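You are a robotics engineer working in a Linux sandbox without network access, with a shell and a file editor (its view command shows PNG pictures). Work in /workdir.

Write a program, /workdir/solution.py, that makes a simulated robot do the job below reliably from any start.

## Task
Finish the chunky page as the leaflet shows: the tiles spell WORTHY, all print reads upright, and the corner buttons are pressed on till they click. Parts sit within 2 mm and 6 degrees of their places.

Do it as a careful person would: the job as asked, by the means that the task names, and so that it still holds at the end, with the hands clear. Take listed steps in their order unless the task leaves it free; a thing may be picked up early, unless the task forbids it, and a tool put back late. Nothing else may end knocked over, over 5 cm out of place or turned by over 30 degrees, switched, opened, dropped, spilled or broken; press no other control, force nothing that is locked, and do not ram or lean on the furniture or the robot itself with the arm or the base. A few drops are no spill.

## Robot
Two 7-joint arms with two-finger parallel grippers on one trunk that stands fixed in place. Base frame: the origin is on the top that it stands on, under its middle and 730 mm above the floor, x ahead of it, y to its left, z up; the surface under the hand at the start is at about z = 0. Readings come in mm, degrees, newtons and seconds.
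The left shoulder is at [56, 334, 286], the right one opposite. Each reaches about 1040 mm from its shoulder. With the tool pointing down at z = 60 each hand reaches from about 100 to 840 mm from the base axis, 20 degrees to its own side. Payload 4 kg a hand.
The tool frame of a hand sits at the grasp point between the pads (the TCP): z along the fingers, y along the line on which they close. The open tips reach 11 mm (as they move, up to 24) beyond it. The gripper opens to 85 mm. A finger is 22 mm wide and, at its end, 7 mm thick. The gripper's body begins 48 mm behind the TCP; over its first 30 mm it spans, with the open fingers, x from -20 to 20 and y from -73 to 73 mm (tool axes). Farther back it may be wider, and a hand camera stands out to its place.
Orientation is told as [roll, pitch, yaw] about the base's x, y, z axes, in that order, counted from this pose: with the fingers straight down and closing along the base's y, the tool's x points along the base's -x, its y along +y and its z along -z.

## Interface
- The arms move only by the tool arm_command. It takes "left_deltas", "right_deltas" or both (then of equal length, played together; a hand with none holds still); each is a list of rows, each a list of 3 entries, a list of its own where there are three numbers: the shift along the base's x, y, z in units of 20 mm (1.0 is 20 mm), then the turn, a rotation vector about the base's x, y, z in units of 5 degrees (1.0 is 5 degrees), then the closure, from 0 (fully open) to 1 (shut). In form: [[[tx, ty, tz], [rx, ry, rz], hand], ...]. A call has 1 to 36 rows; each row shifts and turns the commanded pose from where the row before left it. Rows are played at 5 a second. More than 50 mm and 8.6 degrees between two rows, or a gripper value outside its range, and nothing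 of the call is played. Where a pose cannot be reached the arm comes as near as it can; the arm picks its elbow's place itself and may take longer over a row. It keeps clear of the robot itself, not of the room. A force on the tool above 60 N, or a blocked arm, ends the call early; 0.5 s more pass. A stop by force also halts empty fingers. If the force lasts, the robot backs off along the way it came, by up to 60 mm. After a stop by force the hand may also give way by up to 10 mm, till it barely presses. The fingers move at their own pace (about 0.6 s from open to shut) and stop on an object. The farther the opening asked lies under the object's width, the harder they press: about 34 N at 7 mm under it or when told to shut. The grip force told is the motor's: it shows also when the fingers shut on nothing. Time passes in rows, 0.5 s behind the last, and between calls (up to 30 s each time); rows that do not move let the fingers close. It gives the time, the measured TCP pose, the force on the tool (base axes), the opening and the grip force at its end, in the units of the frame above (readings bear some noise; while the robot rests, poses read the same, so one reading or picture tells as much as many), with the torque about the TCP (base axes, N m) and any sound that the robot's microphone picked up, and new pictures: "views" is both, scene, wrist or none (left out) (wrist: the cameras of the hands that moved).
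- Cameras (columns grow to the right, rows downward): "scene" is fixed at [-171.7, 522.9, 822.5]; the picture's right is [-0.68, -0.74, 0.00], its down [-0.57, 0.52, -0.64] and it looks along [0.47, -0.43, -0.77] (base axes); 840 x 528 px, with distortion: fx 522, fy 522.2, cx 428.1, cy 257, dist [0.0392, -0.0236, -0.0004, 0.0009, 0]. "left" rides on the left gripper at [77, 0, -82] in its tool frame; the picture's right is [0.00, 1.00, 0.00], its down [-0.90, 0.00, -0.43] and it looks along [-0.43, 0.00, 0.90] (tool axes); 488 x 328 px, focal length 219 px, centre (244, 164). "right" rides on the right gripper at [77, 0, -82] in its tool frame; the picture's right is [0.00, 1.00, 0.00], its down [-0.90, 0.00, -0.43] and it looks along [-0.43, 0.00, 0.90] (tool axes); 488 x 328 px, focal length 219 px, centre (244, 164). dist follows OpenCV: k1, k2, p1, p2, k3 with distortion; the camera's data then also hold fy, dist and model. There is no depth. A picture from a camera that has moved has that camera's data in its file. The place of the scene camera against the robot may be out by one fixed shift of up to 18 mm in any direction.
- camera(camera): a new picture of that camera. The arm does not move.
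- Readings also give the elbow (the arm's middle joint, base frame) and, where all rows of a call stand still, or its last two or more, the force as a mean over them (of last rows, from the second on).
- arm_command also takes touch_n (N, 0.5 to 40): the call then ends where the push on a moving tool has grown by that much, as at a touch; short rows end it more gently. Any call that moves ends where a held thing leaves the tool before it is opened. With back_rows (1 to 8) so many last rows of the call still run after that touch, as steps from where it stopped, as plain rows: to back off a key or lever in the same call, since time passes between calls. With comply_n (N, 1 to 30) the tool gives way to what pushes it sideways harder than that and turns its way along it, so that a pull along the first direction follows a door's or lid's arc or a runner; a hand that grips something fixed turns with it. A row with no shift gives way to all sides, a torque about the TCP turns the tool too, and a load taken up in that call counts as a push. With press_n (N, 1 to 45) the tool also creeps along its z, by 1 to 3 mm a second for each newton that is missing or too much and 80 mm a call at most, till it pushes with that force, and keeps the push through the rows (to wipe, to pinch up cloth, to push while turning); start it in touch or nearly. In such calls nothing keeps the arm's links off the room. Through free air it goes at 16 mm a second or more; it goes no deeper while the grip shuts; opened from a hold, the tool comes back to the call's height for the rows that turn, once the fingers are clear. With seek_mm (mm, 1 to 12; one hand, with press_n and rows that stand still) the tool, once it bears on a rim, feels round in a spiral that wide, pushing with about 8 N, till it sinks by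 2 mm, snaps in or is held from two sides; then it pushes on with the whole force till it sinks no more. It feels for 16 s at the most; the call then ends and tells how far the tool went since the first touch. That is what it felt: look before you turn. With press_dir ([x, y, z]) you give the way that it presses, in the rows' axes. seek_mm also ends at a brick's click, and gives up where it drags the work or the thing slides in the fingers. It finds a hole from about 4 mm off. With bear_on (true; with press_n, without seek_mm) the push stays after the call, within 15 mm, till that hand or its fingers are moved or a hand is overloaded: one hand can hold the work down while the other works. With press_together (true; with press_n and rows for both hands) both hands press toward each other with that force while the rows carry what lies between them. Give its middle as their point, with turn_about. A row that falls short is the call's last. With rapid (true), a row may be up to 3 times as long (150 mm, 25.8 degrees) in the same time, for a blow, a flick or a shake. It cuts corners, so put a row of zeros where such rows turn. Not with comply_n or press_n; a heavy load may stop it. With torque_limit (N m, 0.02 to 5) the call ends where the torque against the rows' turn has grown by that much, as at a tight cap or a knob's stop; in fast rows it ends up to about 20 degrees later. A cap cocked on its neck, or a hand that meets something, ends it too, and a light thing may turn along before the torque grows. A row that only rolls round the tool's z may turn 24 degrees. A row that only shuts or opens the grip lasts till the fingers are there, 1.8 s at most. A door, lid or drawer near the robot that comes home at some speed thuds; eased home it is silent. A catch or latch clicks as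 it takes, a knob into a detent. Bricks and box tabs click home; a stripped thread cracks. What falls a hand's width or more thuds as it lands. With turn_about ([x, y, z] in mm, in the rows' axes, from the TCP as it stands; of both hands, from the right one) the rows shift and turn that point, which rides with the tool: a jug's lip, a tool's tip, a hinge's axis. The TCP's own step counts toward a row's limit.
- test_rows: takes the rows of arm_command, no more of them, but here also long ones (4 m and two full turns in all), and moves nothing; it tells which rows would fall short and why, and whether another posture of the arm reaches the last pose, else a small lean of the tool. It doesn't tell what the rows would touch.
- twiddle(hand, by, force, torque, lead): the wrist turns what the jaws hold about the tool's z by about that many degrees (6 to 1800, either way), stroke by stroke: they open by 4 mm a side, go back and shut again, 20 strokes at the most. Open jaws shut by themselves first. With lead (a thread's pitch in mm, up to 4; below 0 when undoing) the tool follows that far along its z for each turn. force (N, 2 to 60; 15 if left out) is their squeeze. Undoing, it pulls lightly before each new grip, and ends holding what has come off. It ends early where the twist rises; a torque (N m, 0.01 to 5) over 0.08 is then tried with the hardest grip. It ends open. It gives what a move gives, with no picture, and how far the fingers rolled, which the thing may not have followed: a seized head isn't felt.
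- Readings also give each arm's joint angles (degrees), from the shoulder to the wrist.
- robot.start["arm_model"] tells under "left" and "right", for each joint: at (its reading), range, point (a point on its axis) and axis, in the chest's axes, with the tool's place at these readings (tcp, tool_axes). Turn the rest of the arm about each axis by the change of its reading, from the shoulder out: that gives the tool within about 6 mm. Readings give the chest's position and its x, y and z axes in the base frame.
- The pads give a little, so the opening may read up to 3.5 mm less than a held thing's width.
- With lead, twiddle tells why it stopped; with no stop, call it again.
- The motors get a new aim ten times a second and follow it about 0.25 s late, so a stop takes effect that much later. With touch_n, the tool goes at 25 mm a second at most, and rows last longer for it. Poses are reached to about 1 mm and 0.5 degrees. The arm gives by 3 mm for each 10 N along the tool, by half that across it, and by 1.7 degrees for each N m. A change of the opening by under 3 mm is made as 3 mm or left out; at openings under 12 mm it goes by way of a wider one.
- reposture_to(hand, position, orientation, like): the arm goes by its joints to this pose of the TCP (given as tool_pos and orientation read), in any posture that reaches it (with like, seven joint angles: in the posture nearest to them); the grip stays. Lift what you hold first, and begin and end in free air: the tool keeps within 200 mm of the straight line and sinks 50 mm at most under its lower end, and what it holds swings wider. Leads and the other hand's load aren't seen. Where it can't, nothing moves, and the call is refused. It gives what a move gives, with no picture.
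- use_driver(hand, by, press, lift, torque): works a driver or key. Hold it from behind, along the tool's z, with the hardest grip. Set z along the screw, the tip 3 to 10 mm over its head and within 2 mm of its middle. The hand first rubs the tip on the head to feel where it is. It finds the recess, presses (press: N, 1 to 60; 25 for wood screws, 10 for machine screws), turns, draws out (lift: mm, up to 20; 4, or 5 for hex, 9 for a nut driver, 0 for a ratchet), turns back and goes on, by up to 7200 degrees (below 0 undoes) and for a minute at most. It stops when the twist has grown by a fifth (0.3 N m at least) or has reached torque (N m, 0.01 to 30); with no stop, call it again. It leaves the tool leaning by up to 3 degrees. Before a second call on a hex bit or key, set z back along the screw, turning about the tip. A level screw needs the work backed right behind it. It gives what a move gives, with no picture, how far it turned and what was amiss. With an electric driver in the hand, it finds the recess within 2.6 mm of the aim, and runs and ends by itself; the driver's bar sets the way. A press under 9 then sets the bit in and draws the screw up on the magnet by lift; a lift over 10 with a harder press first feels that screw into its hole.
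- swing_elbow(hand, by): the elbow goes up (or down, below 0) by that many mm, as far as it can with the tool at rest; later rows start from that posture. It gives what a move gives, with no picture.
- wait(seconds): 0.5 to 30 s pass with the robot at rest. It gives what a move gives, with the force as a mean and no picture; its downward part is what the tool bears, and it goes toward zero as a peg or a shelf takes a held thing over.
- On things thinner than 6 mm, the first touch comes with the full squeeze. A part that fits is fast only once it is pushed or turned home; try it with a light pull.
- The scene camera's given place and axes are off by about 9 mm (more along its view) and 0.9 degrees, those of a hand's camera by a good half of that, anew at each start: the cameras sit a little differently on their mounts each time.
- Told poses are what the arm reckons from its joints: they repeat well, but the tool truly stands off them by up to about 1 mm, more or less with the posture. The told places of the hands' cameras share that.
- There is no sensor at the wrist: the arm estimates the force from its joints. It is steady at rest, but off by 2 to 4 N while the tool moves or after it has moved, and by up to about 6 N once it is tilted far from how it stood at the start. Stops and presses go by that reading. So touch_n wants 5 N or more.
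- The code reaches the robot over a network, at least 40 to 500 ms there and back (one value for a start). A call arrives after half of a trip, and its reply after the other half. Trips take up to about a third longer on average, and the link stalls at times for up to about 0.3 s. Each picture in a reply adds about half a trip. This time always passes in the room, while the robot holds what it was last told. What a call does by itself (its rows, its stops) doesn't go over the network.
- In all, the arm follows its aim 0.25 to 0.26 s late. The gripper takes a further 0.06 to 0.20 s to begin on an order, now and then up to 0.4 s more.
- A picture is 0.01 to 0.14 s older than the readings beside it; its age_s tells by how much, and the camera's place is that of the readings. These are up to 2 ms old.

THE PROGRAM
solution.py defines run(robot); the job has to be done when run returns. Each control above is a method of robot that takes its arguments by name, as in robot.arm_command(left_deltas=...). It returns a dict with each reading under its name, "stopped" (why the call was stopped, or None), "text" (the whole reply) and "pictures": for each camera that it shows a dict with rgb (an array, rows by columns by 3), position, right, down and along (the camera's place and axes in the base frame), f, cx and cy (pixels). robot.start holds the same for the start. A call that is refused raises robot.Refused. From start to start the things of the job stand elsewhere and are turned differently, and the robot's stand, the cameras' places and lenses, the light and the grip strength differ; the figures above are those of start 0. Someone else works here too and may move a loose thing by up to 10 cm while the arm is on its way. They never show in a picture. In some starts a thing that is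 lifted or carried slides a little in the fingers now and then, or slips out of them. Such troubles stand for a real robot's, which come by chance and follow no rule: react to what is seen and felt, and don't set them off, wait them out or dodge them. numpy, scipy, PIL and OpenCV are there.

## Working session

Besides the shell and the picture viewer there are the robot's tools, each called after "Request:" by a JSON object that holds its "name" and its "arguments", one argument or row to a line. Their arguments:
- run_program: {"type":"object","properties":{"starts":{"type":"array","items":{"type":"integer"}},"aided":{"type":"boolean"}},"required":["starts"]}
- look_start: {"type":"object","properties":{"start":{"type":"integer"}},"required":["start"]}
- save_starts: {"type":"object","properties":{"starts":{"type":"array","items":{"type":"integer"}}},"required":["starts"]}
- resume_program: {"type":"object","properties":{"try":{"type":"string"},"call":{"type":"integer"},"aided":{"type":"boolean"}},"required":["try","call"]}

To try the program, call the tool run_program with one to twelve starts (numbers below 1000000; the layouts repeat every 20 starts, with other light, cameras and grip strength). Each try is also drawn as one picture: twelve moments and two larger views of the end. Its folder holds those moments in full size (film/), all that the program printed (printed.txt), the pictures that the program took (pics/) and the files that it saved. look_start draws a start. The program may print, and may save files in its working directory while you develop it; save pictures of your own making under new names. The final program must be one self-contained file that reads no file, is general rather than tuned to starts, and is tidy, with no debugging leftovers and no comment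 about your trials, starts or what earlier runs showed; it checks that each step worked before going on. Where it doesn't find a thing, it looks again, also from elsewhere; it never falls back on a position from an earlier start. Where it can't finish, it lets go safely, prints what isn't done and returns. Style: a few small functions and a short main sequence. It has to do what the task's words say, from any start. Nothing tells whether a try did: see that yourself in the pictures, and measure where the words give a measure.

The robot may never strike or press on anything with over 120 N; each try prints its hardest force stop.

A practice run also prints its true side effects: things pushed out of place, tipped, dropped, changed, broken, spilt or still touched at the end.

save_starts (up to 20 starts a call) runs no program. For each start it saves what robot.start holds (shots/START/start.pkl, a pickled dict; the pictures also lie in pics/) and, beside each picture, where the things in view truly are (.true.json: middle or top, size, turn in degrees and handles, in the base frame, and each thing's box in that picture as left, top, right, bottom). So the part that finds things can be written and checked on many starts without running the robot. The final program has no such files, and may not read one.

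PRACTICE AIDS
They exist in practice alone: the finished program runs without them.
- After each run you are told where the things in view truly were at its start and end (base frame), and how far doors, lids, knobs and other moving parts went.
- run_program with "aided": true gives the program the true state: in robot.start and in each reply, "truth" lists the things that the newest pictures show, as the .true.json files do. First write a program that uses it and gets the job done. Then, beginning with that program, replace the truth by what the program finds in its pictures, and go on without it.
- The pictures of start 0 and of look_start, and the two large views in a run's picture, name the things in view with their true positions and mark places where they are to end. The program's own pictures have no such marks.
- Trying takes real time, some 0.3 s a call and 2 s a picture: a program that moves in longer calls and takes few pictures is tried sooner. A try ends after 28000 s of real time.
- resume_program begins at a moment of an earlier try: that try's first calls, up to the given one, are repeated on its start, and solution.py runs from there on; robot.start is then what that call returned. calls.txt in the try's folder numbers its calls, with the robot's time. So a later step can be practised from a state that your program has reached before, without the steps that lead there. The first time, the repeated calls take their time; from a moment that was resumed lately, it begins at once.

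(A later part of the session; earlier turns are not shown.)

```bash
cd /workdir && cat src/d_parts.py
```

```text
# ---------------------------------------------------------------- the parts

# Paints, once the board sets the white balance: log(red/green), log(blue/green), range of log brightness.
BOARD_RGB = np.array([0.34, 0.48, 0.63])
PAINTS = {
    "pink": (0.28, -0.01, -2.2, 0.1), "orange": (0.45, -0.50, -2.4, -0.3), "yellow": (0.17, -0.78, -2.4, -0.1),
    "green": (-0.29, -0.36, -2.2, -0.2), "teal": (-0.74, 0.03, -2.2, -0.3), "blue": (-0.35, 0.375, -2.0, -0.2),
    "brown": (0.30, -0.20, -1.8, -0.6), "sheen": (0.21, -0.07, -2.2, -0.2), "wood": (0.15, -0.35, -1.6, -0.1),
    "board": (-0.32, 0.26, -1.9, -0.2), "black": (0.0, 0.01, -3.0, -1.35), "white": (-0.02, 0.02, -1.05, 0.3)}
LETTERS = {
    "W": [[(-6.3, 5), (-3.3, -5), (0, 4.6), (3.3, -5), (6.3, 5)]],
    "O": [[(4.4 * np.cos(a), 4.7 * np.sin(a)) for a in np.linspace(0, 2 * np.pi, 17)]],
    "R": [[(-3.6, -5), (-3.6, 4.6), (1.5, 4.6), (3.6, 3.4), (3.6, 1), (1.5, -0.4), (-3.6, -0.4)], [(1, -1), (4, -5)]],
    "T": [[(-4, 4.6), (4, 4.6)], [(0, 4.6), (0, -5)]],
    "H": [[(-3.5, 5), (-3.5, -5)], [(3.5, 5), (3.5, -5)], [(-3.5, 0.2), (3.5, 0.2)]],
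    "Y": [[(-3.6, 5), (0, -0.3), (3.6, 5)], [(0, -0.3), (0, -5)]]}
VERSE = [[(-20, y), (20, y)] for y in (14.3, 10.5, 6.6, 2.7, -1.1, -5)] + [[(-15, -24.3), (15, -24.3), (-15, -25.5)]]
# A butterfly's wings and body as ellipses, in wingspans: x, y, half axes, turn.
WINGS = [(side * x, y, long, short, side * angle) for side in (-1, 1) for x, y, long, short, angle in
         ((0.24, 0.16, 0.29, 0.165, 35), (0.18, -0.16, 0.21, 0.14, -45))] + [(0, 0, 0.055, 0.245, 0)]
SLOTS = [(side * x, y, long, 0.026, side * angle) for side in (-1, 1) for x, y, long, angle in
         ((0.31, 0.205, 0.135, 35), (0.18, 0.23, 0.1, 52), (0.272, 0.085, 0.092, 17), (0.22, -0.13, 0.076, -30),
          (0.148, -0.21, 0.075, -55))]
UP = np.array([0.0, 0.0, 1.0])
CROSS = np.array([(1, 0, 0), (-1, 0, 0), (0, 1, 0), (0, -1, 0)])


def ellipse(x, y, long, short, angle):
    around = np.linspace(0, 2 * np.pi, 28, endpoint=False)
    points = np.stack([long * np.cos(around), short * np.sin(around)], axis=1) * 1.004
    return carry(shift(x, y) @ turn(z=angle), at_height(points, 0))[:, :2]


def depth_in(polygons, points):
    """How far each point lies inside the polygons; below zero outside."""
    return np.array([max(cv2.pointPolygonTest(np.float32(polygon), tuple(map(float, point[:2])), True)
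                         for polygon in polygons) for point in points])


def log_colours(view, rgb):
    return np.log(cv2.GaussianBlur(rgb, (0, 0), 0.7) * view.arm.balance + 0.03).astype(np.float32)


def paint_shares(logs):
    """How much each pixel belongs to each paint, which a sheen may make paler."""
    red, blue, bright = logs[..., 0] - logs[..., 1], logs[..., 2] - logs[..., 1], logs.mean(axis=-1)
    misses = []
    for r, b, low, high in PAINTS.values():
        depth = np.clip((red * r + blue * b) / (r * r + b * b), 0.72, 1.03)
        shade = 0.6 * (bright - bright.clip(low, high))
        misses.append(np.sqrt((red - depth * r) ** 2 + (blue - depth * b) ** 2 + shade ** 2))
    weights = np.exp(-np.minimum(misses, 1) / 0.02)
    return dict(zip(PAINTS, np.float32(weights / (weights.sum(axis=0) + np.exp(-0.22 / 0.02)))))


def colour_maps(view):
    """For each paint, its share of each pixel and how strongly print shows there; and the edges' strength."""
    logs = log_colours(view, view.rgb)
    unslotted = log_colours(view, cv2.morphologyEx(view.rgb, cv2.MORPH_OPEN, cv2.getStructuringElement(2, (5, 5))))
    shares, wings = paint_shares(logs), paint_shares(unslotted)
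    red, green, blue = cv2.split(unslotted)
    black = np.clip((-1.15 - blue) / 0.3 + 0.5, 0, 1) * np.clip(2.5 - np.abs(red - green + 0.03) / 0.08, 0, 1)
    edge = np.tanh(length(np.concatenate(np.gradient(logs, axis=(0, 1)), axis=-1)) / 0.12)
    dark = -logs.mean(axis=-1)
    maps = {paint: (share, dark) for paint, share in shares.items()}
    maps.update(pink=(shares["pink"] + shares["sheen"], dark), white=(shares["white"], edge),
                brown=(shares["brown"] + shares["pink"] + shares["sheen"], dark), black=(black, -logs[..., 2]),
                gold=(wings["yellow"] + wings["wood"], logs[..., 0] - 2 * logs[..., 2]))
    return maps, edge


class Shape:
    """A kind of part. Its origin is the middle of its underside; its top layer has one paint."""

    def __init__(self, paint, polygons, height, layer, drawing, foot=None, symmetry=360):
        self.paint, self.height, self.symmetry = paint, height, symmetry
        self.solid, self.winged = layer == height, foot is not None
        self.outline = cv2.convexHull(np.float32(np.vstack(polygons)))[:, 0].astype(float)
        self.radius = length(self.outline).max()
        lower = self.outline if foot is None else foot
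        self.hull = np.vstack([at_height(lower, 0), at_height(self.outline, height),
                               at_height(self.outline, 0 if foot is None else height - 3)])
        self.planes = ConvexHull(self.hull).equations
        rim = np.vstack([along_outline(self.outline, 1.5, 0)[0], at_height(self.outline, 0)])
        self.shell = np.vstack([rim + z * UP for z in np.linspace(height - 3 if self.winged else 0, height, 7)])
        self.anchor = np.array([0, 0, height - layer / 2])
        self.build_skin(polygons, layer)
        self.build_print(drawing)

    def build_skin(self, polygons, layer):
        """Points on the painted faces with their normals, and edges with the two faces that meet in each."""
        step = self.radius / 4.5
        rim = [np.vstack(item) for item in zip(*(along_outline(p, step * 0.8, 1.5) for p in polygons))]
        points, tangents, outward = (item[depth_in(polygons, rim[0]) < 0.05] for item in rim)
        ups = np.tile(UP, (len(points), 1))
        edges = [(points + self.height * UP, tangents, outward + ups, ups, outward),
                 (points + (self.height - layer) * UP, tangents, outward - ups, -ups, outward)]
        face = grid(*[np.arange(-4.5, 5) * step] * 2).reshape(-1, 2)
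        face = np.vstack([face[depth_in(polygons, face) > 1], (points - 1.2 * outward)[::2, :2]])
        skin = [(at_height(face, self.height), np.tile(UP, (len(face), 1)))]
        if self.solid:
            skin += [(at_height(face, 0), -skin[0][1])] + [(points + z * UP, outward)
                                                           for z in np.linspace(1.5, self.height - 1.5, 3)]
            sides = along_outline(polygons[0], np.inf, 0)[2]
            edges += [(at_height(polygons[0], z), np.tile(UP, (len(sides), 1)), sides + np.roll(sides, 1, axis=0),
                       sides, np.roll(sides, 1, axis=0)) for z in np.linspace(2, self.height - 2, 4)]
        self.edges = [np.vstack(item) for item in zip(*edges)]
        self.skin, self.normals = (np.vstack(item) for item in zip(*skin))
        self.area = step ** 2 * np.sum(depth_in(polygons, grid(*[np.arange(-4.5, 5) * step] * 2).reshape(-1, 2)) > 0)

    def build_print(self, drawing):
        """Points in the plane of the top, and how much more than their mean the drawing covers each."""
        half, count = np.abs(self.outline).max(axis=0) * (1.15 if self.winged else 0.85), 21 if self.winged else 14
        points = grid(np.linspace(-half[0], half[0], count), np.linspace(-half[1], half[1], count)).reshape(-1, 2)
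        points = points[depth_in([self.outline], points) > (-4 if self.winged else 0.8)]
        ink = sample(cv2.GaussianBlur(drawing, (0, 0), 5 if self.winged else 0.3 * self.radius), points * 5 + 200)
        self.print_points, self.ink = at_height(points, self.height), unit(ink - ink.mean())

    def edges_seen(self, eyes):
        """Which edges show from these directions, and which of them bound the paint."""
        first, second = (eyes @ faces.T > 0.04 for faces in self.edges[3:])
        bounding = (first ^ second) & (self.solid | (eyes[..., 2:] > 0.1))
        sharp = np.sum(self.edges[3] * self.edges[4], axis=1) < 0.5
        return bounding | (first & second & sharp & self.solid), bounding

    def evidence(self, view, poses):
        """For each pose, how well the paint, the edges and the print agree with a view, each from 0 to 1."""
        maps = view.maps(self.paint)
        turns = poses[:, :3, :3]
        eyes = unit(((view.camera[:3, 3] - poses[:, :3, 3])[:, None] @ turns)[:, 0] - self.anchor)
        read = lambda points: sample(maps, view.project(points @ turns.transpose(0, 2, 1) + poses[:, None, :3, 3]))
        mean = lambda values, k, weights: (np.sum(values[..., k] * values[..., 3] * weights, axis=1) /
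                                           (np.sum((0.3 + 0.7 * values[..., 3]) * weights, axis=1) + 1e-6))
        points, tangents, outward = self.edges[:3]
        shown, bounding = self.edges_seen(eyes)
        beyond = unit(np.cross(tangents, eyes[:, None]))
        beyond *= np.sign(np.sum(beyond * outward, axis=-1, keepdims=True))
        pixel = length(view.camera[:3, 3] - poses[0, :3, 3]) / view.focal
        paint = mean(read(self.skin), 0, np.clip(eyes @ self.normals.T - 0.05, 0, 1))
        paint -= mean(read(points + 2 * pixel * beyond), 0, bounding)
        evidence = np.stack([paint, mean(read(points), 2, shown), self.print_evidence(read, eyes)], axis=1)
        return evidence * (1 if self.solid else np.clip(1.7 * eyes[:, 2:] - 0.1, 0, 1))

    def print_evidence(self, read, eyes):
        values = read(self.print_points)
        dark, free = values[..., 1], values[..., 3]
        dark = free * (dark - np.sum(dark * free, axis=1, keepdims=True) / (free.sum(axis=1, keepdims=True) + 1e-6))
        match = dark @ self.ink / np.hypot(length(dark), 0.04 * len(self.ink) ** 0.5)
        return (match - (0.25 if self.solid and self.symmetry else 0)) * np.clip(5 * eyes[:, 2], 0, 1)

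    def score(self, views, poses):
        weights = [0.15, 0.8, 1.5] if self is PLAQUE else [0.7, 0.4, 1.5] if self.winged else [1, 0.5, 1]
        return np.mean([self.evidence(view, poses) @ weights for view in views], axis=0)


def drawn(strokes=(), patches=()):
    """A drawing at five pixels to the mm, of strokes and of patches with their shades."""
    sheet, pixels = np.zeros((400, 400), np.float32), lambda points: np.int32(np.array(points) * 5 + 200.5)
    cv2.polylines(sheet, [pixels(line) for line in strokes], False, 1.0, 10)
    for outline, shade in patches:
        cv2.fillConvexPoly(sheet, pixels(outline), shade)
    return sheet


def tile(letter, paint):
    return Shape(paint, [trapezoid(0, 0, 0, 19, 19, 22)], 14, 14, drawn(LETTERS[letter]),
                 symmetry=180 if letter in "OH" else 360)


def butterfly(span, paint, pocket):
    wings, slots = ([ellipse(*np.array(oval) * [span, span, span, span, 1]) for oval in ovals]
                    for ovals in (WINGS, SLOTS))
    drawing = drawn(patches=[(wing, 1.0) for wing in wings] + [(slot, 0.1) for slot in slots])
    return Shape(paint, wings, 15, 1, drawing, foot=trapezoid(0, 0, 0, *np.array(pocket[3:]) - 1.1))


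BUTTON = Shape("brown", [ellipse(0, 0, 9, 9, 0)], 10.5, 10.5, drawn([ellipse(0, 0, 6.6, 6.6, 0)]), symmetry=0)
PLAQUE = Shape("white", [trapezoid(0, 0, 0, 54, 54, 72)], 13, 0, drawn(VERSE))
SHAPES = {f"tile {letter}": tile(letter, paint) for letter, paint in zip("WORTHY", PAINTS)}
SHAPES.update({"plaque": PLAQUE, "large butterfly": butterfly(54, "black", POCKETS[7]),
               "small butterfly": butterfly(40, "black", POCKETS[8]),
               "gold butterfly": butterfly(46, "gold", POCKETS[9])})


# ---------------------------------------------------------------- finding parts

def blobs(view, shape):
    """Pixels at the middles of patches that have about the paint and size of a part."""
    paint, _, edge, _ = cv2.split(view.maps(shape.paint))
    if shape is PLAQUE:
        layers = [(trapezoid(0, y, 0, width, width, height), shade) for y, width, height, shade in
                  ((0, 57, 75, 1.0), (0, 48, 66, 0.0), (4.6, 40, 22, 1.0), (-25, 31, 4, 1.0))]
        match, pose = search_pattern(view, edge, BOARD_TOP + shape.height, layers, 24)
        return view.project(carry(pose, [[0, 0, 0]]))[:int(match > 0.35)]
    patches = np.uint8((cv2.GaussianBlur(paint, (0, 0), 1.2) > (0.4 if shape.winged else 0.5)) & (view.free > 0))
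    _, _, sizes, middles = cv2.connectedComponentsWithStats(patches)
    rays = view.unproject(middles, BOARD_TOP + shape.anchor[2]) - view.camera[:3, 3]
    facing = np.clip(-unit(rays)[:, 2], 0.7 if shape.solid else 0.1, 1)
    ratio = sizes[:, 4] * (rays @ view.camera[:3, 2] / view.focal) ** 2 * (unit(rays) @ view.camera[:3, 2]) / facing / shape.area
    return middles[1:][((ratio > (0.1 if shape.winged else 0.2)) & (ratio < 2.8) & (length(rays) < 650))[1:]]


def levels_at(page, point):
    """Heights of the surfaces that a part near this point may rest on."""
    local = carry(inverse(page), point)[:2]
    board, sheet = np.max(np.abs(local - [0, 20]) - [400, 160]), np.max(np.abs(local) - PAGE_HALF)
    return [z for z, there in ((0.0, board > -22), (BOARD_TOP, board < 22), (PAGE_TOP, sheet < 10)) if there]


def resting(shape, view, pixels, turns, levels):
    """Poses with these orientations, seen at these pixels, whose lowest points lie on these levels."""
    heights = levels - (turns[:, 2] @ (shape.hull - shape.anchor).T).min(axis=1)
    poses = np.tile(np.eye(4), (len(turns), 1, 1))
    poses[:, :3, :3] = turns
    poses[:, :3, 3] = view.unproject(pixels, heights[:, None]) - turns @ shape.anchor
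    return poses


def search_pose(shape, views, pixel, page, count=2500):
    """The resting pose near a pixel of the first view that fits all views best, and its score."""
    random = np.random.default_rng(0)
    levels = levels_at(page, views[0].unproject(pixel, BOARD_TOP + shape.anchor[2]))
    lying = [turn(x=90), turn(x=-90), turn(y=90), turn(y=-90), turn(x=180)] if shape.solid else []
    flat = [(turn(z=yaw) @ side)[:3, :3] for side in [np.eye(4)] + lying for yaw in range(0, 360, 12) for _ in levels]
    flat += flat[:30 * len(levels)] * 6
    loose = Rotation.random(4 * count, random).as_matrix()
    turns = np.vstack([flat, loose[loose[:, 2, 2] > (-1 if shape.solid else 0.3)][:count]])
    levels, tilted = np.resize(levels, len(turns)), np.arange(len(turns)) >= len(flat)
    stray = shape.radius * views[0].focal / length(views[0].unproject(pixel, 0) - views[0].camera[:3, 3])
    pixels = pixel + random.normal(size=(len(turns), 2)) * stray * random.choice([0, 0.1, 0.25], (len(turns), 1))
    rate = lambda p, t, k: shape.score(views, resting(shape, views[0], p, t, levels[k])) - 0.12 * tilted[k]
    kinds = np.arange(len(turns))
    scores = rate(pixels, turns, kinds)
    for keep, spread in ((40, 1), (40, 0.8), (24, 0.6), (16, 0.45), (10, 0.3), (6, 0.2), (4, 0.12), (3, 0.07)):
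        order = np.argsort(-scores)
        best = np.r_[order[tilted[kinds[order]]][:keep], order[~tilted[kinds[order]]][:keep // 2 + 1]]
        parents = np.repeat(best, 500 // len(best))
        steps = random.normal(size=(len(parents), 5)) * spread * (np.r_[-1, parents[:-1]] == parents)[:, None]
        steps[:, :2] *= tilted[kinds[parents], None]
        turns = Rotation.from_rotvec(steps[:, :3] * 0.14).as_matrix() @ turns[parents]
        pixels, kinds = pixels[parents] + steps[:, 3:] * stray * 0.13, kinds[parents]
        scores = rate(pixels, turns, kinds)
        winners = np.argmax(scores.reshape(len(best), -1), axis=1) + np.arange(len(best)) * (500 // len(best))
        pixels, turns, kinds, scores = pixels[winners], turns[winners], kinds[winners], scores[winners]
    best = [np.argmax(scores)]
    return resting(shape, views[0], pixels[best], turns[best], levels[kinds[best]])[0], scores[best[0]]


def part_edges(shape, view, pose, reach):
    """Edges of a part that a view shows: their points on the part, their pixels and their normals."""
    points, tangents, outward = shape.edges[:3]
    shown, bounding = shape.edges_seen(unit(carry(inverse(pose), view.camera[:3, 3]) - shape.anchor))
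    world = carry(pose, points)
    pixels, normals = view.across(world, tangents @ pose[:3, :3].T, outward @ pose[:3, :3].T)
    offsets, contrast = view.snap(pixels, normals, reach, view.maps(shape.paint)[..., 0].copy(), bounding)
    good = shown & (contrast > 0.03) & view.sees(world)
    return points[good], (pixels + offsets[:, None] * normals)[good], normals[good]


def fit_edges(shape, views, pose, prior, reaches=(3, 2, 1.5)):
    """The pose refined on the part's edges, held by prior(pose), and the share of edges that agree."""
    for reach in reaches:
        found = [part_edges(shape, view, pose, reach) for view in views]
        misfit = lambda x: np.concatenate([edge_misfit(v, nudged(pose, x), e) for v, e in zip(views, found)])
        change = solve(misfit, lambda x: np.r_[prior(nudged(pose, x)), x / 5], 6, reach / 3)
        errors = misfit(change)
        pose = nudged(pose, change)
    return pose, np.sum(np.abs(errors) < 0.7) / max(len(errors), 20)


def fit_resting(shape, views, pose):
    """A pose from search_pose, refined."""
    lowest = lambda other: carry(other, shape.hull)[:, 2].min()
    flat = np.abs(pose[2, :3]).max() > 0.9999
    prior = lambda other: np.r_[(lowest(other) - lowest(pose)) / 0.3, (other - pose)[2, :3] * (500 if flat else 10)]
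    return fit_edges(shape, views, pose, prior)[0]


def search_near(shape, view, pose, axes, spread):
    """The best fitting pose about a given one, shifted and turned in these axes by about spread."""
    random, centre = np.random.default_rng(0), placed(axes, carry(pose, shape.anchor))
    steps = np.zeros((1, 6))
    for share in (1, 0.5, 0.3, 0.15, 0.08):
        steps = np.vstack([steps, np.resize(steps, (500, 6)) + random.normal(size=(500, 6)) * spread * share])
        moves = np.tile(np.eye(4), (len(steps), 1, 1))
        moves[:, :3, 3], moves[:, :3, :3] = steps[:, :3], Rotation.from_rotvec(np.radians(steps[:, 3:])).as_matrix()
        poses = centre @ moves @ inverse(centre) @ pose
        order = np.argsort(-shape.score([view], poses) + 0.01 * np.sum((steps / spread) ** 2, axis=1))
        steps = steps[order[:5]]
    return poses[order[0]]


def in_work_area(page, point):
    """Whether a loose part may lie here: about the board, before the leaflet and not under the robot."""
    x, y = carry(inverse(page), point)[:2]
    return abs(x) < 530 and y < (260 if abs(x) > 190 else 195) and point[0] > -40 and length(point[:2]) > 55


def on_page(page, points, margin=0.0):
    return np.all(np.abs(carry(inverse(page), points)[..., :2]) < PAGE_HALF + margin, axis=-1)


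def candidates(shape, views, page, where):
    """Poses at which the views show something like this part, the likeliest first."""
    fits = [search_pose(shape, [view], pixel, page, 300) for view in views for pixel in blobs(view, shape)
            if where(view.unproject(pixel, BOARD_TOP + shape.anchor[2]))]
    found = []
    for pose, score in sorted(fits, key=lambda fit: -fit[1]):
        near = lambda fit: length(fit[0][:2, 3] - pose[:2, 3]) < shape.radius + 5
        if not any(map(near, found)):
            found.append((pose, score + 0.05 * min(sum(map(near, fits)) - 1, 2)))
    return sorted(found, key=lambda fit: -fit[1])
```

```bash
cd /workdir && cat src/e_arm.py src/f_setup.py
```

```text
# ---------------------------------------------------------------- the arms

UPPER_ARM, FOREARM, HAND = 421.0, 314.5, 309.5
OPEN = 85.0
CAMERA = np.array([77.0, 0.0, -82.0])
DOWN = turn(y=180)
TRAVEL_HEIGHT = 80.0


class Blocked(Exception):
    """A move was stopped, refused or fell short."""


def tip_reach(opening):
    """How far the fingertips stand beyond the TCP."""
    return np.sqrt(57.15 ** 2 - (opening / 2 - 5.2) ** 2) - 33.0


def hand_points(opening):
    """Points on the fingers, and on the rest of the hand, its camera and the wrist."""
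    tip, half = tip_reach(opening), opening / 2
    fingers = [(x, side * (half + y), tip - back) for x in np.linspace(-11, 11, 7) for side in (-1, 1)
               for back in (0, 4, 8, 13, 19, 26, 35) for y in (0, 7 + back ** 2 / 70)]
    rest = [(x, y, -55) for x in (-20, 20) for y in (-73, 0, 73)]
    rest += [(x, y, z) for x in (62, 100) for y in (-16, 16) for z in (-74, -112)]
    rest += [(x, y, z) for x in (-46, 85) for y in (-46, 46) for z in (-170, -340)]
    return np.array(fingers), np.array(rest, float)


def lifted(pose):
    """The pose, raised if need be till the hand and what it holds pass over all parts."""
    return above(pose, max(52 - carry(pose, np.vstack(hand_points(20)))[:, 2].min(), 0))


class Arm:
    """One arm. It is kept elbow up, and its poses are told by position, lean and the wrist's twist."""

    def __init__(self, robot, name):
        self.robot, self.name = robot, name
        self.side = 1 if name == "right" else -1
        base = robot.start["arm_model"][name]["point"][0]
        self.shoulder = np.array(robot.start["chest position"]) + [base[0], base[1], 0]
        self.mount = np.eye(4)
        self.asked, self.balance = OPEN, 1.0
        self.page = self.reference = None
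        self.read(robot.start)

    def read(self, reply):
        self.reply = reply
        self.pose = shift(*reply[f"{self.name}_tool_pos"])
        self.pose[:3, :3] = Rotation.from_euler("xyz", reply[f"{self.name}_orientation"], degrees=True).as_matrix()
        self.pose = self.pose @ DOWN
        self.joints = np.array(reply[f"{self.name}_joint angles"])
        self.opening = reply[f"{self.name}_gripper_width"]
        self.squeeze = reply[f"{self.name}_finger_force"]
        self.force = np.array(reply[f"{self.name}_contact_force"])

    def wrist(self, pose):
        return pose[:3, 3] - HAND * pose[:3, 2] - self.shoulder

    def coordinates(self, pose):
        """x, y, z, the lean as a level rotation vector, and the twist."""
        axis = np.cross([0, 0, 1], -pose[:3, 2])
        lean = unit(axis) * tilt(pose @ DOWN)
        yaw = heading((turn(*-lean) @ pose @ DOWN)[:, 0])
        return np.r_[pose[:3, 3], lean[:2], wrap(180 + self.side * (yaw - heading(self.wrist(pose))))]

    def pose_at(self, coordinates):
        leaning = shift(*coordinates[:3]) @ turn(*coordinates[3:5])
        wrist = self.wrist(leaning @ DOWN)
        too_near = np.sqrt(max(252 ** 2 - wrist[2] ** 2, 0)) - length(wrist[:2])
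        yaw = heading(wrist) + self.side * (coordinates[5] - 180)
        return shift(*unit(wrist[:2]) * max(too_near, 0)) @ leaning @ turn(z=yaw) @ DOWN

    def posture(self, pose):
        """Joint angles for a pose, with the elbow straight above the line from shoulder to wrist."""
        wrist = self.wrist(pose)
        reach, angle = length(wrist), lambda cosine: np.degrees(np.arccos(np.clip(cosine, -1, 1)))
        elbow = angle((reach ** 2 - UPPER_ARM ** 2 - FOREARM ** 2) / (2 * UPPER_ARM * FOREARM))
        upper = angle(wrist[2] / reach) - angle((UPPER_ARM ** 2 + reach ** 2 - FOREARM ** 2) / (2 * UPPER_ARM * reach))
        rest = turn(y=-upper - elbow) @ turn(z=-heading(wrist)) @ pose
        roll = (heading(rest[:, 2]) + 90) % 180 - 90
        rest = turn(z=-roll) @ rest
        bend = heading(rest[[2, 0], 2])
        twist = wrap(180 - self.side * heading((turn(y=-bend) @ rest)[:, 0]))
        return np.array([self.side * heading(wrist), upper, 0, elbow, -self.side * roll, bend, twist])

    def reaches(self, pose):
        joints = self.posture(pose)
        return (252 < length(self.wrist(pose)) < 725 and joints[1] < 100 and abs(joints[5]) < 110
                and abs(self.coordinates(pose)[5]) < 158)

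    def has_room(self, pose, opening=OPEN):
        """Whether the hand reaches this pose, above the parts, before the leaflet and within the work area."""
        rest = carry(pose, hand_points(opening)[1])
        x, y, _ = carry(inverse(self.page), rest).T
        leaflet = (y > 180 + 0.42 * rest[:, 2]) & (np.abs(x) < 270)
        return self.reaches(pose) and rest[:, 2].min() > 27 and np.abs(x).max() < 590 and not leaflet.any()

    def way(self, start, end, stride, sweep=8.0):
        """Poses from start to end, at most stride mm and sweep degrees apart."""
        first, last = self.coordinates(start), self.coordinates(end)
        count = int(length(last[:3] - first[:3]) / stride) + 1
        while True:
            poses = [self.pose_at(first + (last - first) * k / count) for k in range(1, count)] + [end]
            steps = np.array([difference(a, b) for a, b in zip([start] + poses, poses)])
            excess = max(length(steps[:, :3]).max() / stride, length(steps[:, 3:]).max() / sweep)
            if excess <= 1 or count > 200:
                return poses
            count = int(count * min(excess, 2)) + 1

    def rows(self, poses, opening):
        steps = [difference(a, b) for a, b in zip([self.pose] + poses, poses)]
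        return [[list(s[:3] / 20), list(s[3:] / 5), float(np.clip(1 - opening / OPEN, 0, 1))] for s in steps]

    def play(self, poses, **options):
        """Go through the poses; tells whether the call ran to its end."""
        rows = self.rows(poses, self.asked)
        for first in range(0, len(rows), 36):
            self.read(self.robot.arm_command(**{f"{self.name}_deltas": rows[first:first + 36]}, **options))
            if self.reply["stopped"]:
                return False
        return True

    def move(self, *stops, stride=40.0):
        """Go through free air by way of these poses."""
        poses = [pose for a, b in zip((self.pose,) + stops, stops) for pose in self.way(a, b, stride)]
        done = self.play(poses)
        miss = difference(self.pose, stops[-1])
        if not done or length(miss[:3]) > 8 or length(miss[3:]) > 4:
            raise Blocked(self.reply["stopped"] or "the pose is out of reach")

    def feel(self, goal, stride=3.0, force=6.0):
        """Go toward the goal until the hand touches something; tells whether it got there untouched."""
        return self.play(self.way(self.pose, goal, stride), touch_n=force)

    def grip(self, opening):
        self.asked = opening
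        self.play([self.pose] * 2)

    def reposture(self, pose):
        angles = Rotation.from_matrix((pose @ DOWN)[:3, :3]).as_euler("xyz", degrees=True)
        try:
            self.read(self.robot.reposture_to(hand=self.name, position=list(pose[:3, 3]), orientation=list(angles),
                                              like=list(self.posture(pose))))
        except self.robot.Refused as refusal:
            raise Blocked(str(refusal)) from refusal
        if self.reply["stopped"]:
            raise Blocked(self.reply["stopped"])

    def gate(self, pose):
        """The nearest upright pose at travelling height where the hand can turn freely."""
        here = self.coordinates(pose)
        front = 440 if self.page is None else self.page[0, 3] + 120
        spots = (grid(np.arange(-500, 501, 10), np.arange(-800, 801, 10)) + here[:2]).reshape(-1, 2)
        own, other = length(spots - self.shoulder[:2]), length(spots - self.shoulder[:2] * [1, -1])
        spots = spots[(spots[:, 0] > 210) & (spots[:, 0] < front) & (own > 280) & (own < 650) & (other > 230)]
        spot = spots[np.argmin(length(spots - here[:2]))]
        return self.pose_at(np.r_[spot, np.clip(here[2], TRAVEL_HEIGHT, 230), 0, 0, here[5]])

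    def route(self, goal):
        """Stops up to where the wrist is turned, and the stops from there to the goal."""
        first, last = self.gate(self.pose), self.gate(goal)
        rise = [lifted(self.pose), first]
        turned = self.pose_at(np.r_[self.coordinates(first)[:5], self.coordinates(last)[5]])
        return rise, [turned, last, lifted(goal), goal]

    def travel(self, goal):
        leave, arrive = self.route(goal)
        if abs(self.coordinates(goal)[5] - self.coordinates(self.pose)[5]) > 45 or abs(self.joints[2]) > 30:
            self.move(*distinct(self.pose, leave))
            self.reposture(arrive[0])
            self.move(*distinct(self.pose, arrive))
        elif length(difference(self.pose, goal)[:2]) < 15:
            self.move(goal)
        else:
            self.move(*distinct(self.pose, leave + arrive[1:]))

    def may_go(self, *goals, opening=OPEN):
        """Whether the robot itself leaves room to go to these poses, one after the other."""
        leave, arrive = self.route(goals[0])
        stops = distinct(self.pose, leave + arrive + list(goals[1:]))
        poses = [pose for a, b in zip([self.pose] + stops, stops) for pose in self.way(a, b, 150, 60)]
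        try:
            return "short" not in self.robot.test_rows(**{f"{self.name}_deltas": self.rows(poses, opening)})["text"]
        except self.robot.Refused:
            return False

    def look(self):
        self.play([self.pose], views="none")
        picture = self.robot.camera(camera=self.name)["pictures"][self.name]
        return View(picture, self)


def distinct(start, stops):
    """The stops without those that only repeat the one before."""
    kept = [b for a, b in zip([start] + stops, stops[:-1]) if np.abs(difference(a, b)).max() > 2]
    return kept + stops[-1:]


# ---------------------------------------------------------------- getting ready

def upright(x, y, z, yaw):
    return shift(x, y, z) @ turn(z=yaw) @ DOWN


def aimed(orientation, target, distance):
    """The tool pose that has the target in the middle of the hand camera's picture."""
    focus = CAMERA + distance * np.array([-0.43, 0, 0.9])
    return placed(orientation, target - orientation[:3, :3] @ focus)


def park(arm):
    """Out of the other arm's way, with the camera turned to the middle."""
    middle = 0 if arm.page is None else arm.page[1, 3]
    y = middle - 450 if arm.side > 0 else max(middle + 450, 520)
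    goal = arm.pose_at([330, y, 230, 0, 0, -90])
    if length(difference(arm.pose, goal)[:3]) > 20:
        arm.travel(goal)


def find_page(robot, arm):
    """Roughly where the page lies: from the first pictures, or else from places above the table."""
    found = [search_page(View(picture)) for picture in robot.start["pictures"].values()]
    for y in (-50, 100, -200):
        if max(match for match, _ in found) > 0.6:
            break
        arm.travel(upright(380, y, 280, 180))
        found.append(search_page(arm.look()))
    match, page = max(found, key=lambda item: item[0])
    return page if match > 0.45 else None


def study_page(arm, page):
    """Calibrate the arm's camera on the page and keep the page's print. Returns the views taken."""
    views = []
    for twist, lean, distance in ((100, 0, 150), (-110, 0, 150), (0, 25, 205)):
        for outward in (0, 15, 30):
            straight = arm.pose_at(np.r_[page[:3, 3] + [0, 0, 230], 0, 0, twist]) @ turn(y=lean)
            goal = aimed(turn(*np.cross([0, 0, outward], unit(page[:3, 3] - arm.shoulder))) @ straight,
                         page[:3, 3], distance)
            if arm.reaches(goal):
                arm.travel(goal)
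                views.append(arm.look())
                break
    mount, page, agreeing = calibrate(views)
    if agreeing < 0.7:
        raise Blocked(f"the {arm.name} camera doesn't show the page's pockets clearly")
    arm.mount, arm.page = mount, page
    arm.reference = page_print(views[-1], fit_pockets(views[-1], page)[0])
    board = carry(page, at_height(grid(np.r_[-130:-90:4, 90:130:4], np.arange(-100, 101, 4)), BOARD_TOP - PAGE_TOP))
    shades = [sample(view.rgb, view.project(board[view.sees(board)])) for view in views]
    arm.balance = BOARD_RGB / np.mean([np.median(shade, axis=0) for shade in shades], axis=0)
    return views


def survey(arm, again=False):
    """Views over the arm's side of the table; when asked again, from other places."""
    side, views = arm.side, []
    places = [(50, 230, 180), (0, 130, -90 * side), (0, 350, -90 * side), (-20, 370, 90 * side)]
    if again:
        places = [(-40, 60, 30 * side), (20, 330, 0), (110, 400, 180), (60, 60, 180), (-60, 150, 180)]
    for ahead, aside, yaw in places:
        options = [upright(arm.page[0, 3] + ahead + more, arm.page[1, 3] - side * aside, 200 if again else 220,
                           yaw + turned) for more in (0, 50) for turned in (0, 25, -25)]
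        goal = next((pose for pose in options if arm.has_room(pose) and arm.may_go(pose)), None)
        if goal is not None:
            arm.travel(goal)
            views.append(arm.look())
    return views


def look_at(arm, point, earlier=()):
    """A close view of a point, from a side that the earlier views don't have."""
    twist_now, options = arm.coordinates(arm.pose)[5], []
    leans = [(0, 0)] + [(lean, way) for lean in (15, 30) for way in np.radians(range(0, 360, 45))]
    for twist, (lean, way), distance in itertools.product(range(-150, 151, 30), leans, (165, 220)):
        straight = arm.pose_at(np.r_[point + 300 * UP, 0, 0, twist])
        pose = aimed(turn(lean * np.cos(way), lean * np.sin(way)) @ straight, point, distance)
        eye = unit(carry(pose, CAMERA) - point)
        alike = sum(max(eye @ unit(view.camera[:3, 3] - point) - 0.6, 0) for view in earlier)
        cost = lean + distance / 3 + abs(twist - twist_now) / 20 + 400 * alike + 300 * max(0.8 - eye[2], 0)
        options.append((cost, pose))
    ranked = (pose for _, pose in sorted(options, key=lambda option: option[0]))
    roomy = (pose for pose in ranked if arm.has_room(pose) and carry(pose, hand_points(OPEN)[0])[:, 2].min() > 48)
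    goal = next((pose for pose in itertools.islice(roomy, 40) if arm.may_go(pose)), None)
    if goal is None:
        raise Blocked("no place to look from")
    arm.travel(goal)
    return arm.look()
```

```bash
cd /workdir && cat src/g_grasp.py src/h_hands.py
```

```text
# ---------------------------------------------------------------- planning a grasp

Found = namedtuple("Found", "shape pose views")
Plan = namedtuple("Plan", "cost arm tool width opening target")


def closing_turns(shape, for_page):
    """Turns of the hand against a part. On the page, the fingers have to pass between its neighbours."""
    if shape is BUTTON:
        return range(0, 360, 15)
    if for_page:
        return (90, 270) if shape is PLAQUE else (0, 180)
    return np.arange(0, 360, 7.5 if shape.winged else 90)


def fingertips(shape, yaw, pitch):
    """The pose of the point between the fingertips, in the part's axes."""
    tips = turn(z=yaw) @ turn(y=pitch) @ DOWN
    if not shape.winged:
        return above(tips, shape.height / 2)
    across = shape.outline @ tips[:2, 1]
    middle = shape.outline[[across.argmin(), across.argmax()]].mean(axis=0)
    middle = middle * (yaw % 180 != 0) + tips[:2, 1] * ((across.min() + across.max()) / 2 - middle @ tips[:2, 1] * (yaw % 180 != 0))
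    return shift(*middle, shape.height - 1.5) @ tips @ shift(z=3.5 if pitch == 0 else 5)


def contact(shape, tips):
    """The fingertips centred on the part, its width between them, and how doubtful that hold is."""
    points = carry(inverse(tips), shape.shell)
    across = points[:, 1]
    points = points[(np.abs(points[:, 0]) < 10.5) & (points[:, 2] < -1.5)]
    if len(points) < 20:
        return tips, 0, np.inf
    low, high = points[:, 1].min(), points[:, 1].max()
    first, second = points[points[:, 1] < low + 0.4], points[points[:, 1] > high - 0.4]
    apart = np.maximum(np.maximum(first.min(axis=0) - second.max(axis=0), second.min(axis=0) - first.max(axis=0)), 0)
    skew = np.degrees(np.hypot(apart[0], apart[2]) / (high - low))
    depth = -max(first[:, 2].min(), second[:, 2].min())
    missed = 0 if shape.winged else np.ptp(across) - (high - low)
    doubt = 2 * skew + 10 * max(4.5 - depth, 0) + 30 * missed + length(tips[:2, 3])
    return tips @ shift(y=(low + high) / 2), high - low, doubt if skew < 20 else np.inf


def ground(found, page, points):
    """Heights of what lies under these points near a part: the table, the board or the page."""
    level = carry(found.pose, found.shape.hull)[:, 2].min()
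    heights = np.full(len(points), 0.0 if level < 4 else BOARD_TOP)
    for view, offset in itertools.product(found.views if level < 4 else (), 2 * CROSS):
        pixels = view.project(at_height(points[:, :2], BOARD_TOP) + offset)
        heights[sample(view.maps("board"), pixels)[:, [0, 3]].min(axis=1) > 0.7] = BOARD_TOP
    return np.where(on_page(page, points, 12), PAGE_TOP + 1, heights)


def clearance(points, others):
    """About how far these points keep from the other parts."""
    planes = [carry(inverse(pose), points) @ shape.planes[:, :3].T + shape.planes[:, 3] for shape, pose in others]
    return min([distances.max(axis=1).min() for distances in planes], default=np.inf)


def holds(found, page, others, for_page, rest=None):
    """Ways to take a part: cost, tool pose, width and opening. rest is the orientation to set it down in."""
    shape, pose = found.shape, found.pose
    for yaw, pitch in itertools.product(closing_turns(shape, for_page), [0] if for_page else range(-180, 180, 15)):
        tips = fingertips(shape, yaw, pitch)
        leans = [tilt(other @ tips @ DOWN) for other in (pose, np.eye(4) if rest is None else rest)]
        if max(leans) > 64 or abs((pose @ tips)[2, 1]) > 0.5:
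            continue
        width = np.ptp(shape.shell @ tips[:3, 1])
        fingers = hand_points(width)[0] - tip_reach(width) * UP
        fingers = np.vstack([fingers, fingers + np.sign(fingers) * [0, 4, 0]])
        if rest is not None:
            lack = 1.2 + carry(rest, shape.hull)[:, 2].min() - carry(rest @ tips, fingers)[:, 2].min()
            tips = shift(*rest[2, :3] * max(lack, 0)) @ tips
        points = carry(pose @ tips, fingers)
        lack = max(np.max(1.2 + ground(found, page, points) - points[:, 2]), 0)
        tips, width, doubt = contact(shape, shift(*pose[2, :3] * lack) @ tips)
        if doubt > 60 or for_page and lack > 1:
            continue
        tool = pose @ tips @ shift(z=-tip_reach(width))
        for play in (12, 9, 7, 5):
            room = clearance(carry(tool, hand_points(width + play)[0]), others)
            if room > 2.5:
                break
        crowding = 12 - play + 25 * max(2.5 - room, 0)
        yield doubt + crowding + 0.4 * leans[0] + 0.2 * leans[1], tool, width, width + play


def plans_for_page(arms, found, others, place):
    """Plans that take a part which lies flat straight to its place."""
    if tilt(found.pose) > 3:
        return
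    shape = found.shape
    for cost, tool, width, opening in holds(found, arms[0].page, others, True):
        for arm, spin in itertools.product(arms, range(0, 360, shape.symmetry or 360)):
            spins = [spin]
            if shape is BUTTON:
                spins = [angle - heading((inverse(found.pose) @ tool)[:, 1]) for angle in (0, 180, 20, 160, 200, 340)]
            for rank, angle in enumerate(spins):
                target = place @ turn(z=angle)
                seat = arm.page @ target @ inverse(found.pose) @ tool
                if arm.has_room(tool, opening) and arm.has_room(above(seat, 30), width):
                    twists = np.array([arm.coordinates(pose)[5] for pose in (arm.pose, tool, seat)])
                    effort = np.abs(np.diff(twists)).sum() / 60 + 3 * (rank > 1) + 25 * (arm is not arms[0])
                    yield Plan(cost + effort, arm, tool, width, opening, target)


def plans_for_board(arms, found, others, place, spots):
    """Plans that set a part down upright on the open board; an overturned one is first laid on its side."""
    shape = found.shape
    rests = [np.eye(4)] if tilt(found.pose) < 125 else [turn(x=90), turn(x=-90), turn(y=90), turn(y=-90)]
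    for rest in rests:
        for cost, tool, width, opening in holds(found, arms[0].page, others, False, rest):
            for arm in [arm for arm in arms if arm.has_room(tool, opening)]:
                options = itertools.product(spots, (0, 30, -30, 60, -60, 90, -90, 120, -120, 150, -150, 180))
                for rank, (spot, yaw) in enumerate(options):
                    target = placed(turn(z=yaw) @ arm.page @ place @ rest, spot)
                    target = above(target, BOARD_TOP - carry(target, shape.hull)[:, 2].min())
                    down = target @ inverse(found.pose) @ tool
                    if arm.has_room(down, opening) and arm.has_room(lifted(down), opening):
                        yield Plan(cost + rank + 10 * (arm is not arms[0]), arm, tool, width, opening, target)
                        break


def free_spots(page, views, near):
    """Places beside the page where the views show only bare board all round, the best first."""
    disc = grid(*[np.arange(-56, 57, 4)] * 2).reshape(-1, 2)
    disc = at_height(disc[length(disc) < 57], 0)
    spots = carry(page, at_height(grid(np.r_[-300:-149:25, 150:301:25], np.arange(-70, 101, 25)), -6)).reshape(-1, 3)
    rated = []
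    for spot in spots:
        view = next((view for view in views[::-1] if length(view.camera[:3, 3] - spot) < 450
                     and view.sees(spot + disc).all()), None)
        if view is not None:
            covered = np.mean(sample(view.maps("board"), view.project(spot + disc))[:, 0] < 0.3)
            rated.append((4000 * covered + length(spot - page[:3, 3]) + 0.2 * length(spot - near), spot))
    return [spot for _, spot in sorted(rated, key=lambda item: item[0])[:4]]


# ---------------------------------------------------------------- handling a part

def is_holding(arm):
    return arm.squeeze > 3 and arm.opening > arm.asked - 1


def close_on(arm, shape, width):
    """Close the fingers on a part: firmly, or on a butterfly just enough to carry it."""
    arm.grip(width - (2.2 if shape.winged else 7))
    for _ in range(2 if shape.winged else 0):
        if arm.squeeze < 4.5:
            arm.grip(arm.asked - 3.1)
    if not is_holding(arm) or abs(arm.opening - width) > (7 if shape.winged else 3):
        raise Blocked("the fingers didn't close on the part")


def let_go(arm, play=6.0):
    """Open a little and draw the fingers back."""
    arm.grip(min(arm.opening + play, OPEN))
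    arm.move(arm.pose @ shift(z=-16), stride=15)
    arm.move(lifted(arm.pose))


def pick(plan, found):
    """Take a part, after a last look from just above it. Returns its pose in the tool's axes."""
    arm, shape = plan.arm, found.shape
    arm.asked = plan.opening
    arm.travel(plan.tool @ shift(z=-32))
    view = arm.look()
    seen = search_near(shape, view, found.pose, np.eye(4), [2, 2, 0.01, 0.01, 0.01, 3])
    if tilt(found.pose) < 3 and shape.score([view], seen[None])[0] < least_score(shape) - 0.2:
        raise Blocked("the part is no longer where it was seen")
    pose = fit_resting(shape, [view] + [other for other in found.views if other.arm is arm], seen)
    held = inverse(plan.tool) @ found.pose
    tool = pose @ inverse(held) if shape.symmetry else shift(*(pose - found.pose)[:3, 3]) @ plan.tool
    arm.move(tool @ shift(z=-16), stride=20)
    arm.feel(tool, force=7)
    if length(difference(arm.pose, tool)[:3]) > 2.5:
        raise Blocked("the fingers met something on the way down")
    held = inverse(arm.pose) @ tool @ held
    close_on(arm, shape, plan.width)
    arm.move(above(arm.pose, 12), stride=10)
    return shift(y=(inverse(plan.tool) @ found.pose - held)[1, 3]) @ held


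def set_down(arm, held, target):
    tool = target @ inverse(held)
    arm.travel(above(tool, 25))
    arm.feel(above(tool, -4))
    if arm.pose[2, 3] > tool[2, 3] + 7:
        raise Blocked("something lies where the part was to be set down")
    arm.move(above(arm.pose, 0.5))
    let_go(arm, 8)


def see_in_hand(arm, shape, held, touching):
    """The page's pose and the held part's pose in the tool's axes, from one picture.

    held is what is expected; touching tells that the part stands on the page's face."""
    view = arm.look()
    page = track_page(view, arm.page, arm.reference)
    if page is None or not is_holding(arm):
        raise Blocked("the page or the part in the hand can't be seen")
    best = (-np.inf, held)
    for spread, handicap in (([0.7, 0.7, 0.5, 0.5, 0.5, 1.5], 0), ([4, 0.7, 3, 0.5, 5, 1.5], 0.1)):
        start = inverse(view.tool) @ search_near(shape, view, view.tool @ held, view.tool, spread)
        centre = start if handicap else held

        def prior(pose):
            change = difference(centre @ shift(*shape.anchor), inverse(view.tool) @ pose @ shift(*shape.anchor))
            gap = carry(inverse(page) @ pose, shape.hull)[:, 2].min()
            return np.r_[change / np.minimum(spread, [1.5, 1, 1, 0.3, 1, 2]), gap / 0.1 * touching]

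        pose, _ = fit_edges(shape, [view], view.tool @ start, prior)
        score = shape.score([view], pose[None])[0] - handicap
        best = max(best, (score, inverse(view.tool) @ pose), key=lambda item: item[0])
    return page, best[1]


def insert(arm, shape, held, target):
    """Line the held part up with its place by sight and lower it in; after meeting the rim, look and try anew."""
    arm.travel(above(arm.page @ target @ inverse(held), 22))
    touching, drift = False, np.zeros(3)
    for attempt in range(8):
        page, held = see_in_hand(arm, shape, held, touching)
        arm.page = page if attempt == 0 else arm.page
        seat = page @ target @ inverse(held)
        if tilt(seat @ DOWN) > 10:
            raise Blocked("the part has slid too far in the fingers")
        aim = shift(*-drift) @ seat
        arm.move(above(aim, 9), stride=10)
        arm.feel(above(aim, -3), stride=2)
        miss = difference(seat, arm.pose)[:3]
        if miss[2] < 1.5:
            return
        touching, drift = shape is not BUTTON and miss[2] < 5.5, drift + 0.8 * miss * [1, 1, 0]
    raise Blocked("the part doesn't go into its place")


def press_button(arm):
    """Press the button between the fingers on till it clicks."""
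    for force in (25, 45):
        arm.play([arm.pose] * 10, press_n=force)
        if "click" in arm.reply["text"]:
            return True
    return False
```

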